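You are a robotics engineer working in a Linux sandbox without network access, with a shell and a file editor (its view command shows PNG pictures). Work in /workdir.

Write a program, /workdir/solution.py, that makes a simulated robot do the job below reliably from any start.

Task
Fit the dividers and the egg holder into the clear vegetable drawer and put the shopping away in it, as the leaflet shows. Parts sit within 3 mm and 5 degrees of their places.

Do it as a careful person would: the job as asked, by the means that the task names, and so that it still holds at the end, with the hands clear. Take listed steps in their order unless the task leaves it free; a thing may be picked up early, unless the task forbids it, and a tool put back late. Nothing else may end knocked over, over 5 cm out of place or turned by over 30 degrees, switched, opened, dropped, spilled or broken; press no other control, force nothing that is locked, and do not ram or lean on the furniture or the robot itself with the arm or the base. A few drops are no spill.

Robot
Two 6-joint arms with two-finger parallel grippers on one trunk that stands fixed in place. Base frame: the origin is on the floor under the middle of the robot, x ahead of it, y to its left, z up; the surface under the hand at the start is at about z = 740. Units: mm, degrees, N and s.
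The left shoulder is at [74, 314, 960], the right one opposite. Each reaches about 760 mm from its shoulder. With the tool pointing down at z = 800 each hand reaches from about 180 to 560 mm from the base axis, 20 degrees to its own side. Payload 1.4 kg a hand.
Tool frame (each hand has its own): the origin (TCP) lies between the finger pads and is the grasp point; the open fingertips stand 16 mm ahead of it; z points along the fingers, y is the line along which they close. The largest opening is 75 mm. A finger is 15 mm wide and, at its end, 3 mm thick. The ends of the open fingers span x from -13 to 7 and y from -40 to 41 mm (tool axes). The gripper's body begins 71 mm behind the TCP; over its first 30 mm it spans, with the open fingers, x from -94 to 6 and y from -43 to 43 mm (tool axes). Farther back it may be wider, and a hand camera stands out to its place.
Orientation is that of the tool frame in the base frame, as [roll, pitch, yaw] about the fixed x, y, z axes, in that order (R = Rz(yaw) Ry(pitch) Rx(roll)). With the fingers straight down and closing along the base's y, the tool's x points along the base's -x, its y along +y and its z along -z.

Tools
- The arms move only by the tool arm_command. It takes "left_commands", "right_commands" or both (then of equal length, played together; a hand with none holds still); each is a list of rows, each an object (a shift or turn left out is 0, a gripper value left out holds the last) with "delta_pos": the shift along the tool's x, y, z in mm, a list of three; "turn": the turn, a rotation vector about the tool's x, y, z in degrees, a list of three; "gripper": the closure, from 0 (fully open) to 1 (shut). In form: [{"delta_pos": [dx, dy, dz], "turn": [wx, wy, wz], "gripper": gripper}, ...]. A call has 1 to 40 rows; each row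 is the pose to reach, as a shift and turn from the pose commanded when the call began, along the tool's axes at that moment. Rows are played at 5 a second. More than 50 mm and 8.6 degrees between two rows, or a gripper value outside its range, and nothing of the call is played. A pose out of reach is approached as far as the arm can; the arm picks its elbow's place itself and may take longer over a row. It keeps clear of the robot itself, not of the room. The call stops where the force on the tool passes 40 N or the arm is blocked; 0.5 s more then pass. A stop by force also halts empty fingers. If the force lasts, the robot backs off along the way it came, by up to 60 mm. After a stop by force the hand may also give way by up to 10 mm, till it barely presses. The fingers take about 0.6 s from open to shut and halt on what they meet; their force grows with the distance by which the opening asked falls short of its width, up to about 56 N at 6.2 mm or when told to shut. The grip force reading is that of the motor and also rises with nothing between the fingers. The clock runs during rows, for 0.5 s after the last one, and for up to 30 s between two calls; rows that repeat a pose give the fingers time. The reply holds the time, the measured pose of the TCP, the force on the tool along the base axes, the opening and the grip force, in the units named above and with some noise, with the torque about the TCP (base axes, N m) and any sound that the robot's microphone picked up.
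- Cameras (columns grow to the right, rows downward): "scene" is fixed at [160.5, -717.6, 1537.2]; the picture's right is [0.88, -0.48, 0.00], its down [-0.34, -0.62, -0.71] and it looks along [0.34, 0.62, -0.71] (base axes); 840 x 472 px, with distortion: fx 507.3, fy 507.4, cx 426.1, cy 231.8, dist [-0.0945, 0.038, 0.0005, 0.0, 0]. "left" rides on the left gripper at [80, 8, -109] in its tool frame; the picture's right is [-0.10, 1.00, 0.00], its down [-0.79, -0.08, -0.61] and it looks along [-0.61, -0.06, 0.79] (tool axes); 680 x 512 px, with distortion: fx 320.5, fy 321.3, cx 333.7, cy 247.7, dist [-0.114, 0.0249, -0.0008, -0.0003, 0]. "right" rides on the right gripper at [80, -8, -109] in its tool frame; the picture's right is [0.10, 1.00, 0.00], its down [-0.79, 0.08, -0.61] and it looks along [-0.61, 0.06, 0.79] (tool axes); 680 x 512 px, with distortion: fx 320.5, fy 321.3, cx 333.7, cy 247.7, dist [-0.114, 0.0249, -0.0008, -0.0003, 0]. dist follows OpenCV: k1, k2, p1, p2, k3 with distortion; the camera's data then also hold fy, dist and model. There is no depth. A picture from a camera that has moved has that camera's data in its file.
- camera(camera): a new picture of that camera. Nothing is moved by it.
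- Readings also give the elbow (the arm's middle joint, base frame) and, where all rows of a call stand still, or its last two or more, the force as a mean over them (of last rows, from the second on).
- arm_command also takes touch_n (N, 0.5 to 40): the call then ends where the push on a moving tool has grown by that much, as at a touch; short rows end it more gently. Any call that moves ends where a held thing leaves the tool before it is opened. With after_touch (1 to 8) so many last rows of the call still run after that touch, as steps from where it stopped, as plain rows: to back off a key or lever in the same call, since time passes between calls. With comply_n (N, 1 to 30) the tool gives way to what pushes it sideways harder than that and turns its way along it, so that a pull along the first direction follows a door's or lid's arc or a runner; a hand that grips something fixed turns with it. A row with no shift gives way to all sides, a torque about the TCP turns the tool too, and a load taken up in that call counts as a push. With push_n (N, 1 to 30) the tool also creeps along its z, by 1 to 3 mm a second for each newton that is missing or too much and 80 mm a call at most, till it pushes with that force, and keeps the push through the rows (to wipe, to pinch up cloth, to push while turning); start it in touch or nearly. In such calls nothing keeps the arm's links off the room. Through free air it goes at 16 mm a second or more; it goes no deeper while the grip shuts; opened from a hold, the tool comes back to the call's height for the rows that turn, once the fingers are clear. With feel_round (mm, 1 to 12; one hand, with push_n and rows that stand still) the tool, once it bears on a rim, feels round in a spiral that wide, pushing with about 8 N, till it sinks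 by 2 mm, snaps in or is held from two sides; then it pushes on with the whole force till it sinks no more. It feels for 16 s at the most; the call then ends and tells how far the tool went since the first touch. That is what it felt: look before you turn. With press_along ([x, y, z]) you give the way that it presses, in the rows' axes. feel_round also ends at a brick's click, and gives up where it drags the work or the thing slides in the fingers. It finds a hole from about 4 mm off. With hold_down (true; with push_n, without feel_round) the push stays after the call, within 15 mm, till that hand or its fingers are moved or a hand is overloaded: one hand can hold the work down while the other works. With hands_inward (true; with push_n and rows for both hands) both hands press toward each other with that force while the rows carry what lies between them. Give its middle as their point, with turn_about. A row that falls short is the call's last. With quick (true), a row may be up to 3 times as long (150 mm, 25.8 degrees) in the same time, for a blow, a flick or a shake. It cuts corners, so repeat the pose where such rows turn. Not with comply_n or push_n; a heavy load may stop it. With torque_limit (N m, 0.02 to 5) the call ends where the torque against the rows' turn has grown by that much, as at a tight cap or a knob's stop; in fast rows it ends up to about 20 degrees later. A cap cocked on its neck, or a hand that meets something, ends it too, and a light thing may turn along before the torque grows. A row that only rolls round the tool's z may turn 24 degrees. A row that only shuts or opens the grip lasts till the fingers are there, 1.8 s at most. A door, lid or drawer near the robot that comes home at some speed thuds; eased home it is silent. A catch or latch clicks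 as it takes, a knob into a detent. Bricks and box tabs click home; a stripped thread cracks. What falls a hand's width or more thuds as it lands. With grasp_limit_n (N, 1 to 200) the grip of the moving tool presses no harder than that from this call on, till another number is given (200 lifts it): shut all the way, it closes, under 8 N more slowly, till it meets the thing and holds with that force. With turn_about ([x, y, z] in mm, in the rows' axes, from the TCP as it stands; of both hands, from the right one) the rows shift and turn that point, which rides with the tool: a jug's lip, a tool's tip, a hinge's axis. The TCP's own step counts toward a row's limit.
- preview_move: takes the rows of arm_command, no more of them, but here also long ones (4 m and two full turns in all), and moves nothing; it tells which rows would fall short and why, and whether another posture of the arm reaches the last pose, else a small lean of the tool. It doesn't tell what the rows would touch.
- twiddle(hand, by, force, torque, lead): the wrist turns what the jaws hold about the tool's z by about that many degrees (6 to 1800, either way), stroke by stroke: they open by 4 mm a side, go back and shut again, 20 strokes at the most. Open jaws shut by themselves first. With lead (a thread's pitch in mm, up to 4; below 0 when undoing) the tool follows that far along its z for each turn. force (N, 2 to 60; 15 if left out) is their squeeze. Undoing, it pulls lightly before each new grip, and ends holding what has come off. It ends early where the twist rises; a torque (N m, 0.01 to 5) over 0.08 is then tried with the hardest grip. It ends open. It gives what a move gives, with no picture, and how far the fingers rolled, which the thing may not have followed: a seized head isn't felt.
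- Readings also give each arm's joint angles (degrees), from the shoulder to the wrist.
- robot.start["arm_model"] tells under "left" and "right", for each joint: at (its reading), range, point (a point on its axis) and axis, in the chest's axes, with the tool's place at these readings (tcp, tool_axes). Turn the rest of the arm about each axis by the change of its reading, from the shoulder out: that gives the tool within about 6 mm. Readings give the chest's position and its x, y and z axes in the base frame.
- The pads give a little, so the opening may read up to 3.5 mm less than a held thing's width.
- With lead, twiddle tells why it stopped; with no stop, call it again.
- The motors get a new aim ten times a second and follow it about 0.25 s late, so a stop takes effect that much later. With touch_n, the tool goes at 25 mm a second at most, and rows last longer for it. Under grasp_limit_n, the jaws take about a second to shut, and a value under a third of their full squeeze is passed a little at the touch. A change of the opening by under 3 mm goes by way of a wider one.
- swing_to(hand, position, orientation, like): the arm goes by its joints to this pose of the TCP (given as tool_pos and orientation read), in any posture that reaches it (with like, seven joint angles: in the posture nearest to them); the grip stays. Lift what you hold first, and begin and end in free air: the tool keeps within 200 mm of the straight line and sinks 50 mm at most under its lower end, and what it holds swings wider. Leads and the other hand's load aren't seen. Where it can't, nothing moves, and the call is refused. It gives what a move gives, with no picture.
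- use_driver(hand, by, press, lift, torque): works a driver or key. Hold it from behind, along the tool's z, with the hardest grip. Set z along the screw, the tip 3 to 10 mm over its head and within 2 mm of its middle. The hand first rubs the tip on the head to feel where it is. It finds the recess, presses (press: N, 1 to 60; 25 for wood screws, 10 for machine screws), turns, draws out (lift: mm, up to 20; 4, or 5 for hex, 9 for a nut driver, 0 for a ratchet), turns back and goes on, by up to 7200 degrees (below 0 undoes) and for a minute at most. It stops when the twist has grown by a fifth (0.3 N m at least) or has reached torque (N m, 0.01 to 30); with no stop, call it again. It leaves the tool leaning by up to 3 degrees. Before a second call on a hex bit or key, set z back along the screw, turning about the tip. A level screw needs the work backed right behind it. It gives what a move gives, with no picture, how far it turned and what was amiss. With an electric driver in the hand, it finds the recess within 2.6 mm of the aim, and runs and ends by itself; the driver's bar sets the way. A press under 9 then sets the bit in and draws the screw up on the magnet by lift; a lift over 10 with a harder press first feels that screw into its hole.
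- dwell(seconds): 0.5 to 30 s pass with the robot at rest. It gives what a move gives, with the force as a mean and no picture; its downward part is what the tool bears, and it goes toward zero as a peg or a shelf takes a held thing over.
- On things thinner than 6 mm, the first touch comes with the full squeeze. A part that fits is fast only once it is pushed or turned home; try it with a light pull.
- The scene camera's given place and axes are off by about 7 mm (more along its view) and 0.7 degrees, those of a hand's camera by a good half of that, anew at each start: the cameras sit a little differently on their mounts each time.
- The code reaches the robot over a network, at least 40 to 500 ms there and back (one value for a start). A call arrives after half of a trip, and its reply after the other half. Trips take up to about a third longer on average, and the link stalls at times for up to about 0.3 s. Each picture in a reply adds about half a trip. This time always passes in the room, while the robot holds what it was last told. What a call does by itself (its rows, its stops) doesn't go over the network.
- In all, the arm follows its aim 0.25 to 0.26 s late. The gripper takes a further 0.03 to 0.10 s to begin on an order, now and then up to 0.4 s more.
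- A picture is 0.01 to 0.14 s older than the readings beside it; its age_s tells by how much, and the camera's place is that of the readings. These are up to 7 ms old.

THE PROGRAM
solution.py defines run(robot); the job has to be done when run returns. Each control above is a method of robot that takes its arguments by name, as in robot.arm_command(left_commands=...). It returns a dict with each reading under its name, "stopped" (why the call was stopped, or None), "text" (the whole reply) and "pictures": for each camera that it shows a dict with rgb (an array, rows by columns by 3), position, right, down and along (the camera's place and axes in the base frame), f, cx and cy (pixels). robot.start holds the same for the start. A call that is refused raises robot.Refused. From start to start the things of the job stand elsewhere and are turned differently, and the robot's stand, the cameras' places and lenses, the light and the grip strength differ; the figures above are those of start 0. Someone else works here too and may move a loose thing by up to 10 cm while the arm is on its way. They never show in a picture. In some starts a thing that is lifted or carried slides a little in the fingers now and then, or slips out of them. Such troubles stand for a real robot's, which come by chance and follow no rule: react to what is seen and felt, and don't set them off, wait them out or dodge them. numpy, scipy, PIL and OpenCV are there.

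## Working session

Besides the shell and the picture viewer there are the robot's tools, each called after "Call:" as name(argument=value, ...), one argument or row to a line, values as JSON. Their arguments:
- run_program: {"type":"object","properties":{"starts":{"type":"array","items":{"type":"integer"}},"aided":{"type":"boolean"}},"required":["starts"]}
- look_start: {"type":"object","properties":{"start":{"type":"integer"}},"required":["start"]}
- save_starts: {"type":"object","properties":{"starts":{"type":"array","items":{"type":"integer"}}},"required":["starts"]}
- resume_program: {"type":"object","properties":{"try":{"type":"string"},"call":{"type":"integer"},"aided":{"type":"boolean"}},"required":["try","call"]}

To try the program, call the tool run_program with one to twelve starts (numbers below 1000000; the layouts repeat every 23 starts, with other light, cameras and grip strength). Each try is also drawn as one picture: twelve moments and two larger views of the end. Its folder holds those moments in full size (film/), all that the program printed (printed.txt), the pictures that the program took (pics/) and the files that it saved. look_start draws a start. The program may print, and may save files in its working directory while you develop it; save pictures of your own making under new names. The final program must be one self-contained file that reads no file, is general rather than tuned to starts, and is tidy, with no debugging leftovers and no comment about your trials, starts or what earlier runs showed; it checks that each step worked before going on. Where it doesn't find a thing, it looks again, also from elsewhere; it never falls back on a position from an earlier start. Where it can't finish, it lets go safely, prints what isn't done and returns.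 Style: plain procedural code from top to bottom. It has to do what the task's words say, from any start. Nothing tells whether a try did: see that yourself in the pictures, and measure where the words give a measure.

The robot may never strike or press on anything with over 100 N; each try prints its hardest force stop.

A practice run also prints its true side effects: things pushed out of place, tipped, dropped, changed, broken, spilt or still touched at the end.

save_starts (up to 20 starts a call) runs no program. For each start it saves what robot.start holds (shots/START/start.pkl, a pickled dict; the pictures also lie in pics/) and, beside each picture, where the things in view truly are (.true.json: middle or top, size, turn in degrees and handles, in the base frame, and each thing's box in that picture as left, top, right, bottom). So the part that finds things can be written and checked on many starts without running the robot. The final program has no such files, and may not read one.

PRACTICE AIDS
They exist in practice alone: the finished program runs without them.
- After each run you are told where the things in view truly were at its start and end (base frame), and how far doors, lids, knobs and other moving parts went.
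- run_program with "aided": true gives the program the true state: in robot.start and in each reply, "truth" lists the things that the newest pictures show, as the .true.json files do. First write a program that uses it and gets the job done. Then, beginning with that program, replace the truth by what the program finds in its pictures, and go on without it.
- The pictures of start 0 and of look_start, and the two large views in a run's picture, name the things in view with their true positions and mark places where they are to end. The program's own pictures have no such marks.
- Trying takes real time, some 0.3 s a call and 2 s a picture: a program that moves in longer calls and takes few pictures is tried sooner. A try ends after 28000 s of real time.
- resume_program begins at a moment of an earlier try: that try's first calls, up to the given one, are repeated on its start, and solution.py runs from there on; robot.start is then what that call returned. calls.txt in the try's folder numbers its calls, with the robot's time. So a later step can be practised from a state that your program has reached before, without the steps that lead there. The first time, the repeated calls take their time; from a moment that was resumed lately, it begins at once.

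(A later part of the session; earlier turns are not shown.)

View /workdir/view/a.png

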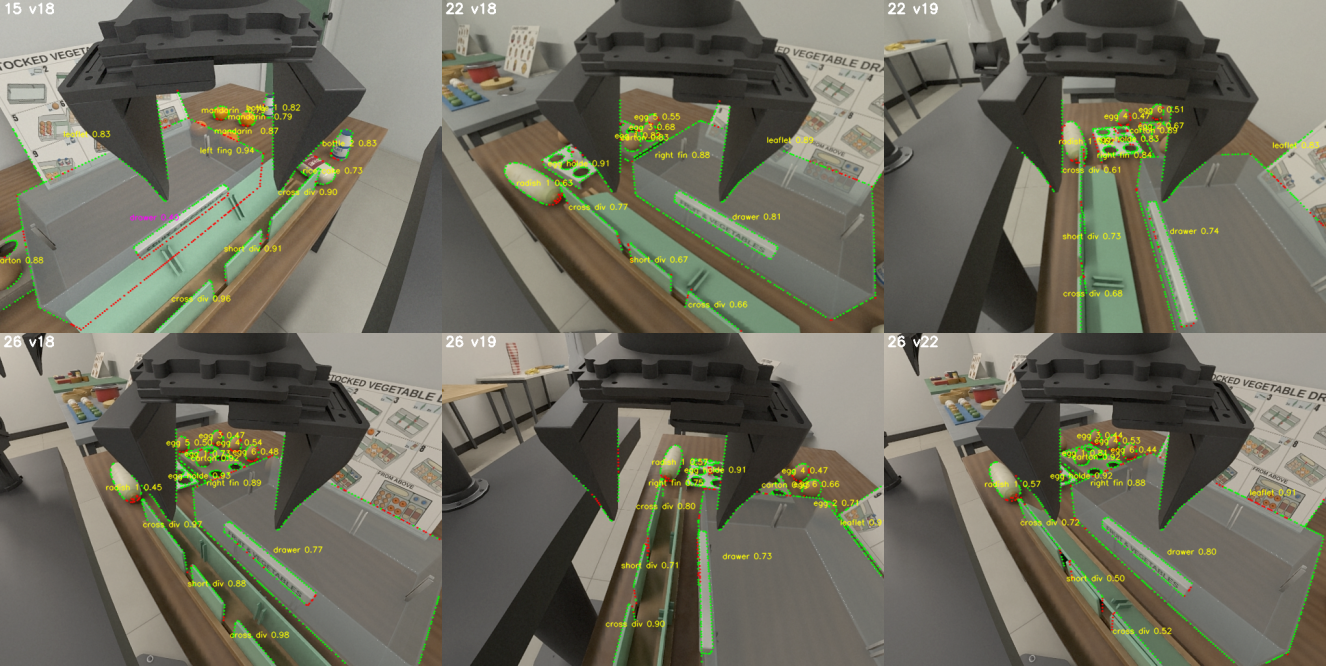

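```bash
cd /workdir; wc -l dev/src/*.py; ls runs | tail -20
```

```text
   171 dev/src/10_geometry.py
   305 dev/src/20_shapes.py
   190 dev/src/30_filter.py
   474 dev/src/40_vision.py
   367 dev/src/50_plan.py
   137 dev/src/55_places.py
   144 dev/src/60_motion.py
   183 dev/src/70_survey.py
   510 dev/src/80_job.py
  2481 total
025_start101
025_start102
025_start103
025_start104
025_start95
025_start96
025_start97
025_start99
026_start106
026_start107
026_start108
026_start109
026_start110
026_start111
026_start113
026_start125
027_start115
027_start118
027_start122
027_start126
```

```bash
cd /workdir; cat dev/src/80_job.py
```

```text
# ---------------------------------------------------------------- handling one thing

# How far a thing may be from where it is thought to be in the fingers, along the tool's axes.
GRIPPED_SD = np.array([1, 0.3, 1, 0.7, 1.5, 0.5])
CARRIED_SD = np.array([1, 0.1, 1.5, 0.2, 2.5, 0.2])


def is_part(name):
    return sort_of(name) not in SHOPPING


def may_have_slid(name, sd):
    """Allows for a shift in the fingers. The flat parts stay in the plane between the pads."""
    loosen(name, sd * ((1, 0.3, 1, 0.2, 1, 0.3) if is_part(name) else 1), where(THINGS[name]['parent']))


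def lose(name):
    """Marks a thing as one to be sought. The holder with eggs in it can only have shifted."""
    if name == 'egg holder' and any(thing['parent'] == name for thing in THINGS.values()):
        loosen(name, [2, 2, 0, 0, 0, 1.5])
    else:
        THINGS[name]['lost'] = True


def hover_over(robot, hand, tool, way, least):
    """Travels to a place over a pose, as high as a hand should pass over things if the arm reaches."""
    heights = span(least, max(least, 85), 10)
    room = joint_room(joints_for(hand, moved(tool, heights[:, None] * way)))
    travel(robot, hand, joints_for(hand, raised(hand, tool, heights[room > 4].max(initial=least) * way)))


def rise(robot, hand, height):
    """Raises the hand along its fingers, or with what it holds straight up, as far as it reaches."""
    tool = where(hand)
    for up in span(max(height, 0), 0, 10)[:-1]:
        above = raised(hand, tool, up * (Z if ARMS[hand]['holds'] else finger_way(tool)))
        if joint_room(joints_for(hand, above)) > -1:
            glide(robot, hand, above)
            return


def draw_out(robot, hand):
    """Raises the hand out from among the things."""
    rise(robot, hand, TABLE_Z + 95 - robot_balls(hand)[:, 2].min())


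def take_up(hand, name, grasp, tool):
    """Notes that the hand, which was sent to this pose, now holds a thing."""
    ARMS[hand].update(holds=name, gripped=ARMS[hand]['opening'])
    in_plane = from_six(to_six(inverse(tool) @ where(hand)) * (1, 0, 1, 0, 1, 0))
    set_thing(name, hand, inverse(grasp @ in_plane), np.zeros(6))
    may_have_slid(name, GRIPPED_SD)


def grip(robot, name, plan):
    """Looks at a thing from close by and shuts the fingers on it."""
    hand, thing = plan['hand'], THINGS[name]
    arm, planned, known = ARMS[hand], where(name) @ plan['grasp'], shaped_things()
    way = finger_way(planned)
    park(robot, OTHER[hand])
    hover_over(robot, hand, planned, way, level_above(name, where(name)) - where(name)[2, 3])
    set_fingers(robot, hand, plan.get('opening') or best_opening(name, planned, plan['width'], 6))
    look(robot, hand)
    if missing(known):
        raise Setback('not where it was: %s' % ', '.join(missing(known)))
    glide(robot, hand, raised(hand, planned, 50 * way))
    loosen(name, [1.5, 1.5, 0, 0, 0, 0.5 * bool(thing['kind']['period'])], shift(*where(name)[:3, 3]))
    if not look(robot, hand).get(name, True) and thing['moves'] < 5:
        lose(name)
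        raise Setback('the %s is not where it was' % name)
    tool = where(name) @ plan['grasp']
    if missing(known) or norm(tool[:3, 3] - planned[:3, 3]) > 7 or joint_room(joints_for(hand, tool)) < -1.5:
        raise Setback('the %s has to be taken in another way' % name)
    settle(robot, hand, raised(hand, tool, 22 * way), 2.2)
    glide(robot, hand, tool, 6)
    if 'opening' in plan:
        loosen(name, [2, 2, 0, 0, 0, 0], np.eye(4))
        look(robot, hand)
        DEBUG('   pinch is off by', to_six(inverse(where(name) @ plan['grasp']) @ where(hand)), 'before', to_six(inverse(tool) @ where(hand)))
        better = where(name) @ plan['grasp']
        if 3.5 < miss(hand, better) < 10 and joint_room(joints_for(hand, better)) > -1.5:
            tool = better
            settle(robot, hand, tool, 3.5, 6)
    DEBUG('   at grasp, miss', to_six(inverse(tool) @ where(hand)), 'opening', arm['opening'])
    if miss(hand, tool) > 6:
        lose(name)
        raise Setback('the fingers met something on their way to the %s' % name)
    set_fingers(robot, hand, 0, plan.get('force', GRIPS[sort_of(name)]['force']))
    DEBUG('   gripped', arm['opening'], 'miss', to_six(inverse(tool) @ where(hand)))
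    if not plan['width'] * 0.75 - 4 < arm['opening'] < plan['width'] / np.cos(np.radians(plan.get('askew', 0))) + 4:
        lose(name)
        raise Setback('the fingers did not close on the %s' % name)
    thing['last stood'] = where(name)
    take_up(hand, name, plan['grasp'], tool)


def still_holds(hand):
    arm = ARMS[hand]
    return arm['holds'] is not None and arm['opening'] > 0.7 * arm['gripped'] - 1


def check_hold(robot, hand, cameras, sd):
    """Feels that the thing is still in the fingers and looks where it sits there now.
    Tells whether the last of the cameras saw it."""
    name = ARMS[hand]['holds']
    if not still_holds(hand):
        raise Setback('the %s has left the fingers' % name)
    may_have_slid(name, sd)
    return [look(robot, camera).get(name, False) for camera in cameras][-1]


def tool_to_put(hand, pose):
    """The pose of the hand that puts what it holds at this pose."""
    return pose @ relative(hand, ARMS[hand]['holds'])


def watch(robot, hand, pose, busy_tool, turn):
    """Brings the free hand to where it sees a divider go in; returns the camera to watch with."""
    busy = OTHER[hand]
    others = robot_balls(busy, np.array([ARMS[busy]['joints'], joints_for(busy, busy_tool)])).reshape(-1, 4)
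    q = viewpoint(hand, pose[:3, 3] + 80 * Z, 330, others, turn, pose[:3, 1])
    if q is None:
        return 'scene'
    travel(robot, hand, q)
    return hand


def bring_over(robot, hand, goals, turn):
    """Carries the held thing over the goal that suits its present seat in the fingers best. Returns the
    poses of its release and of its rest, in the frame of the goals' parent, and the camera that sees it."""
    name, parent = ARMS[hand]['holds'], goals['parent']
    for _ in range(3):
        grasp, turns = relative(hand, name), turns_of(name)
        best, cost = plan_release(name, hand, turns @ grasp, np.array([ARMS[hand]['gripped'] + 2]), np.zeros(1), goals, 60)
        if best is None:
            raise Setback('there is no room to put the %s down' % name)
        release, rest = (goals[key][best[0]] @ turns[best[1], 0] for key in ('releases', 'rests'))
        pose = where(parent) @ release
        tool = tool_to_put(hand, pose)
        hover_over(robot, hand, tool, Z, level_above(name, pose) - pose[2, 3])
        cameras = [hand, watch(robot, OTHER[hand], pose, tool, turn)] if name in RACK_PLACES else [hand]
        seen = check_hold(robot, hand, cameras, CARRIED_SD)
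        DEBUG('   slid', to_six(inverse(relative(hand, name)) @ grasp), 'doubt', doubt(name, parent or 'drawer'), 'cost %.1f' % cost, cameras, seen)
        if not seen:
            loosen(name, *stray_of(name))
        elif norm(to_six(inverse(grasp) @ relative(hand, name))) < 6:
            break
    return release, rest, cameras[-1]


def off_by(name, pose):
    """How far the two ends of a thing's underside are from where they should be, along its axes."""
    ends = THINGS[name]['kind']['solids'][0, 3] * np.array([X, -X])
    return carry(inverse(pose) @ where(name), ends) - ends


def lower(robot, hand, parent, release, camera, stages):
    """Lowers the held thing by way of some heights, and makes good at each what the pictures show."""
    name = ARMS[hand]['holds']
    for up in stages:
        for _ in range(4):
            settle(robot, hand, tool_to_put(hand, moved(where(parent) @ release, up * Z)), 3, 8)
            loosen('drawer', [0.3, 0.3, 0, 0, 0, 0.08])
            seen = check_hold(robot, hand, [camera], CARRIED_SD / 3)
            off = off_by(name, moved(where(parent) @ release, up * Z))
            DEBUG('   stage', up, 'off', off.ravel(), 'doubt', doubt(name, parent or 'drawer'), seen)
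            if missing(['drawer']) or (is_part(name) and up > 50 and not seen):
                raise Setback('the %s is not seen over its place' % name)
            if abs(off[:, :2]).max() < (2.5 if sort_of(name) in BAYS else 1.4) and abs(off[:, 2]).max() < 3:
                break
            if off[:, 2].max() > 5:
                raise Setback('the %s does not go down' % name)
    tool = tool_to_put(hand, where(parent) @ release)
    glide(robot, hand, tool, 6)
    DEBUG('   at release, miss', to_six(inverse(tool) @ where(hand)))
    if miss(hand, tool) > 10 or where(hand)[2, 3] - tool[2, 3] > 6:
        raise Setback('the %s does not go down' % name)


def let_go(robot, hand, parent, rest):
    """Opens the fingers as far as there is room and draws the hand out."""
    arm = ARMS[hand]
    name, tool = arm['holds'], where(hand)
    off = to_six(inverse(where(parent) @ rest) @ where(name))
    set_fingers(robot, hand, best_opening(name, tool, arm['gripped'] + 2, 4))
    arm.update(holds=None, load=0.0)
    drop, in_hole = max(off[2], 0), sort_of(name) == 'egg' and rest[2, 3] % TABLE_Z > FLOOR + 4
    if name in RACK_PLACES:
        set_thing(name, parent, rest @ shift(np.clip(off[0], -2, 2)), [0.7, 0.4, 0.5, 0.5, 30 / THINGS[name]['kind']['size'], 0.2])
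    elif in_hole:
        set_thing(name, parent, rest, [0.5, 0.5, 1, 0, 0, 0])
        loosen(name, [0, 0, 0, 5, 5, 0], where(name) @ shift(0, 0, 16))
    else:
        rolls = 3 + drop / 2 if sort_of(name) in ('egg', 'mandarin', 'radish') else 0.7
        spread = [1.5 + drop / 6, 1.5 + drop / 6, 0.7, rolls, 0.5 if THINGS[name]['kind']['period'] else rolls, 0.7 + drop / 10]
        set_thing(name, parent, rest @ shift(*off[:2].clip(-3, 3)), spread)
    if parent == 'egg holder':
        loosen(parent, [1.5, 1.5, 0, 0, 0, 0.8])
    THINGS[name]['last stood'] = where(name)
    rise(robot, hand, max(level_above(name, where(name)) + 12 - tool[2, 3], 45))


def inspect(robot, name, hand=None):
    """Looks at a thing from where its outline is in good sight; if it isn't seen, it counts as lost."""
    point = carry(where(name), THINGS[name]['kind']['solids'][:1, :3] * 1.8)[0]
    for turn in (0, 45, -45):
        view = peek(robot, point, 230 + THINGS[name]['kind']['size'] / 2, turn, hand)
        fits = track(view) if view else {}
        DEBUG_FITS(view or dict(camera='?'), fits, [name])
        if name in fits and fits[name]['good']:
            return
    lose(name)


def hand_over(robot, giver, goals):
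    """Passes a divider that is held by its edges to the other hand, which takes it by its top."""
    taker, name = OTHER[giver], ARMS[giver]['holds']
    loosen(name, [1, 0.3, 2, 2, 3, 0.5], where(giver))
    check_hold(robot, giver, [giver], CARRIED_SD)
    plan = plan_hand_over(giver, goals)
    if plan is None:
        raise Setback('no way to pass the %s to the other hand' % name)
    pose, grasp = plan
    park(robot, taker)
    travel(robot, giver, joints_for(giver, tool_to_put(giver, pose)))
    check_hold(robot, giver, [giver], CARRIED_SD)
    set_fingers(robot, taker, HAND_OVER_OPENING)
    above = shift(0, 0, 70) @ grasp
    travel(robot, taker, joints_for(taker, where(name) @ above))
    look(robot, taker)
    settle(robot, taker, where(name) @ shift(0, 0, 35) @ grasp, 2.2)
    tool = where(name) @ grasp
    glide(robot, taker, tool, 6)
    DEBUG('   taker, miss', to_six(inverse(tool) @ where(taker)))
    if miss(taker, tool) < 7:
        set_fingers(robot, taker, 0)
    DEBUG('   taker gripped', ARMS[taker]['opening'], 'miss', to_six(inverse(where(name) @ grasp) @ where(taker)))
    if not 1.5 < ARMS[taker]['opening'] < 6:
        set_fingers(robot, taker, HAND_OVER_OPENING)
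        glide(robot, taker, where(name) @ above)
        raise Setback('the other hand did not close on the %s' % name)
    take_up(taker, name, grasp, tool)
    ARMS[taker]['load'] = ARMS[giver]['load']
    ARMS[giver].update(holds=None, load=0.0)
    set_fingers(robot, giver, FULL_OPEN)
    glide(robot, giver, where(giver) @ shift(0, 0, -70), 8)
    park(robot, giver)


def put_down(robot, hand, goals):
    """Puts the held thing down at one of the goals and looks how it ends.
    A divider that misses its slots is tried a little to either side, and watched from elsewhere."""
    name = ARMS[hand]['holds']
    if holds_by_edges(hand):
        hand_over(robot, hand, goals)
        hand = OTHER[hand]
    tries = [(0, 0), (0, 2), (0, -2), (45, 0), (45, 4), (45, -4), (-45, 0)] if name in RACK_PLACES else [(0, 0)] * 3
    for count, (turn, aside) in enumerate(tries, 1):
        try:
            release, rest, camera = bring_over(robot, hand, goals, turn)
            lower(robot, hand, goals['parent'], release @ shift(0, aside, 0), camera, [88, 72, 45] if name in RACK_PLACES else [22])
            break
        except Setback as setback:
            if count == len(tries) or not still_holds(hand):
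                raise
            print('again: %s' % setback)
            DEBUG('AGAIN', setback)
            draw_out(robot, hand)
    let_go(robot, hand, goals['parent'], rest)
    if goals['parent'] is None and name not in RACK_PLACES:
        lose(name)
    elif not look(robot, camera).get(name):
        inspect(robot, name, hand)
    DEBUG('   ends', to_six(inverse(where(goals['parent']) @ rest) @ where(name)), 'in drawer', relative(name, 'drawer')[:3, 3], in_place(name))


def slide_nearer(robot, hand):
    """Slides what the hand pinches over the table toward its shoulder."""
    name = ARMS[hand]['holds']
    glide(robot, hand, plan_slide(name, hand), 6)
    DEBUG('   slid to', where(name)[:3, 3], 'opening', ARMS[hand]['opening'])
    if not still_holds(hand):
        raise Setback('the %s has left the fingers' % name)
    let_go(robot, hand, None, on_table(*where(name)[:2, 3], heading(where(name))))
    lose(name)


def slide_home(robot, hand):
    """Slides what the hand pinches the last few millimetres to its place."""
    name = ARMS[hand]['holds']
    parent, seats = seats_of(name)
    rest = seats[0] @ spin(Z, 180.0 * round(heading(relative(name, parent)) / 180))
    lower(robot, hand, parent, rest, hand, [0])
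    let_go(robot, hand, parent, rest)
    look(robot, hand)
    DEBUG('   ends', relative(name, 'drawer')[:3, 3], in_place(name))


def move(robot, name, goals, plan):
    """Grips a thing and carries it to one of the goals; without goals, only slides it."""
    hand, nearly_home = plan['hand'], in_place(name, NEARLY)
    THINGS[name]['moves'] += 1
    DEBUG_PLAN(name, goals, plan)
    grip(robot, name, plan)
    if goals:
        ARMS[hand]['load'] = GRIPS[sort_of(name)]['mass']
        rise(robot, hand, level_above(name, where(name)) - where(name)[2, 3])
        put_down(robot, hand, goals)
    elif nearly_home:
        slide_home(robot, hand)
    else:
        slide_nearer(robot, hand)


def free_hands(robot):
    """After a setback: puts away what is still carried, and gets the fingers clear."""
    for hand, arm in ARMS.items():
        name = arm['holds']
        if still_holds(hand) and arm['load']:
            draw_out(robot, hand)
            park(robot, OTHER[hand])
            put_down(robot, hand, stopovers(name))
        elif name:
            arm.update(holds=None, load=0.0)
            hang_on(name, None)
            lose(name)
        if robot_balls(hand)[:, 2].min() < TABLE_Z + 90 and arm['opening'] < FULL_OPEN - 5:
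            set_fingers(robot, hand, arm['opening'] + 5)
        draw_out(robot, hand)


# ---------------------------------------------------------------- the job

# How much farther than it should a part may be from its place, and still be in the right compartment.
NEARLY = 10
STEPS = [['long divider'], ['short divider'], ['cross divider 1', 'cross divider 2'], ['egg holder'], *map(all_named, SHOPPING)]


def distance_of(name):
    return min(norm((where(name)[:3, 3] - shoulder)[:2]) for shoulder in SHOULDER.values())


def choose_direct(names):
    """A move that puts one of these things in its place, the farthest one if it can be done well."""
    for name in sorted(names, key=distance_of, reverse=True):
        goals = goals_of(name)
        limit = 40 if name in RACK_PLACES else least_cost(name, goals) + 5 + 4 * THINGS[name]['moves']
        if plan := plan_move(name, goals, limit):
            return name, goals, plan
    return None


def choose_neighbour(name):
    """Where there is no room for a thing, a move that puts right the neighbour which is in its way."""
    goals = goals_of(name)
    if sort_of(name) not in BAYS or least_cost(name, goals) < 25:
        return None
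    spot = goals['rests'][:, :3, 3].mean(0)
    neighbours = sorted(filter(in_place, all_named(sort_of(name))), key=lambda other: norm(relative(other, 'drawer')[:3, 3] - spot))
    return choose_direct([other for other in neighbours[:1] if THINGS[other]['moves'] < 3])


def in_the_way(name, hand):
    """The shopping that stands on the table between a thing and the hand that reaches for it."""
    spot = where(name)[:3, 3] + 20 * Z
    lane = spot + span(30, 190, 10)[:, None] * unit((SHOULDER[hand] - spot) * (1, 1, 0))
    loose = [other for other in shaped_things() if other != name and sort_of(other) in SHOPPING and not THINGS[other]['parent']]
    return [other for other in loose if THINGS[other]['moves'] < 2 and distance_to(room_solids([other]), lane).min() < 45]


def choose_stopover(names):
    """A move that takes one of these things, in one of the usual grips, to a stopover."""
    for name in names:
        goals = stopovers(name)
        if plan := plan_move(name, goals, 14 + 3 * THINGS[name]['moves'] + 25 * is_toppled(name)):
            return name, goals, plan
    return None


def choose_nearer(names):
    """A move that brings one of these things to where it can be gripped better, or clears the way to it."""
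    names = sorted(names, key=distance_of)
    if choice := choose_stopover(names):
        return choice
    pinches = [(name, plan_pinch(name, hand)) for name in names for hand in ARMS]
    name, plan = min(pinches, key=lambda pinch: pinch[1]['cost'])
    if plan['cost'] > 5 and (choice := choose_stopover(in_the_way(name, plan['hand']))):
        return choice
    slides = where(name)[2, 3] < TABLE_Z + 2 and not THINGS[name]['parent'] and sort_of(name) in ('mandarin', 'rice cake', 'radish')
    return (name, None if slides else stopovers(name), plan) if plan['cost'] < 45 else None


def choose_fallen(names):
    """A move that picks up one of these dividers from where it lies, for the other hand to put in."""
    for name in names:
        goals = goals_of(name)
        plans = [plan_edge_grip(name, hand) for hand in ARMS]
        plan = min(plans, key=lambda plan: plan['cost'] + plan_release(name, OTHER[plan['hand']], *grasps_of(name), goals, 25)[1])
        if plan['cost'] < 50:
            return name, goals, plan
    return None


def choose_move(names):
    """The next move toward having these things in their places, or None."""
    if names[0] in RACK_PLACES:
        return choose_direct(names) or choose_fallen(names)
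    if names != ['egg holder'] or not in_place('egg holder', NEARLY):
        return choose_neighbour(names[0]) or choose_direct(names) or choose_nearer(names)
    # The holder is only nudged. Eggs in it that lean toward its tab will give way to the fingers.
    for egg in filter(in_place, all_named('egg')):
        set_thing(egg, 'egg holder', seats_of(egg)[1][seat_under(egg)], [0.5, 0.5, 1, 3, 3, 0])
    plan = plan_move('egg holder', one_goal(where('egg holder')), 40)
    return plan and ('egg holder', None, plan)


def behind_drawer(name):
    """Whether the dividers, once they are in, will be in the way of the hand that takes this thing."""
    x, y = relative(name, 'drawer')[:2, 3] if name in shaped_things() else (0, 0)
    return x > INNER_X and abs(y) < INNER_Y + 15


def work_on(robot, names, is_due, choose):
    """Moves things of one sort for as long as any is due."""
    for name in set(names) & set(THINGS):
        THINGS[name]['moves'] = 0
    for _ in range(4 + 5 * len(names)):
        try:
            free_hands(robot)
            seek_lost(robot)
            able = [name for name in names if name in shaped_things() and is_due(name) and THINGS[name]['moves'] < 8]
            if not able:
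                return
            if choice := choose(able):
                move(robot, *choice)
            else:
                for name in able:
                    THINGS[name]['moves'] += 3
                    inspect(robot, name)
                raise Setback('no way to take it was found')
        except (Setback, robot.Refused) as setback:
            print('setback with the %s: %s' % (sort_of(names[0]), setback))
            DEBUG('SETBACK', setback)
    free_hands(robot)


def review(robot):
    """Looks into the drawer from both sides, and closer at whatever is not seen there."""
    seen = set()
    loosen('egg holder', [1.5, 1.5, 0, 0, 0, 1])
    for hand, side in SIDE.items():
        for turn in (-30, 30):
            view = peek(robot, carry(where('drawer'), np.array([[0, 80 * side, 40]]))[0], 300, turn, hand)
            fits = track(view) if view else {}
            DEBUG_FITS(view or dict(camera='?'), fits, [])
            seen.update(name for name in fits if fits[name]['good'])
    for name in sum(STEPS, []):
        if name not in seen and in_place(name):
            DEBUG('  not seen in review', name)
            inspect(robot, name)


def not_done(slack=0.0):
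    return [name for name in sum(STEPS, []) if not in_place(name, slack)]


def do_job(robot):
    survey(robot)
    for sort in SHOPPING:
        work_on(robot, all_named(sort), behind_drawer, choose_nearer)
    for _ in range(3):
        for names in STEPS:
            work_on(robot, names, lambda name: not in_place(name), choose_move)
            if is_part(names[0]) and set(names) & set(not_done(NEARLY)):
                break
        review(robot)
        if not not_done():
            return


def set_down(robot, hand):
    """The last resort: lowers what the hand holds till it touches something, and opens."""
    try:
        glide(robot, hand, moved(where(hand), (TABLE_Z - robot_balls(hand)[:, 2].min()) * Z), 5, touch_n=10)
    except Setback:
        pass
    set_fingers(robot, hand, min(ARMS[hand]['opening'] + 12, FULL_OPEN))
    name, ARMS[hand]['holds'] = ARMS[hand]['holds'], None
    hang_on(name, None)


def retire(robot, hand):
    """Leaves a hand empty and clear of everything."""
    if ARMS[hand]['holds']:
        set_down(robot, hand)
    draw_out(robot, hand)
    park(robot, hand)


def run(robot):
    start_filter(robot.start)
    for hand in ARMS:
        resync(robot, hand)
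    for work in (do_job, free_hands, lambda robot: retire(robot, 'left'), lambda robot: retire(robot, 'right')):
        try:
            work(robot)
        except (Setback, robot.Refused) as setback:
            print('given up: %s' % setback)
    left = not_done(0.8)
    print('not done: %s' % ', '.join(left) if left else 'everything is in its place')
```

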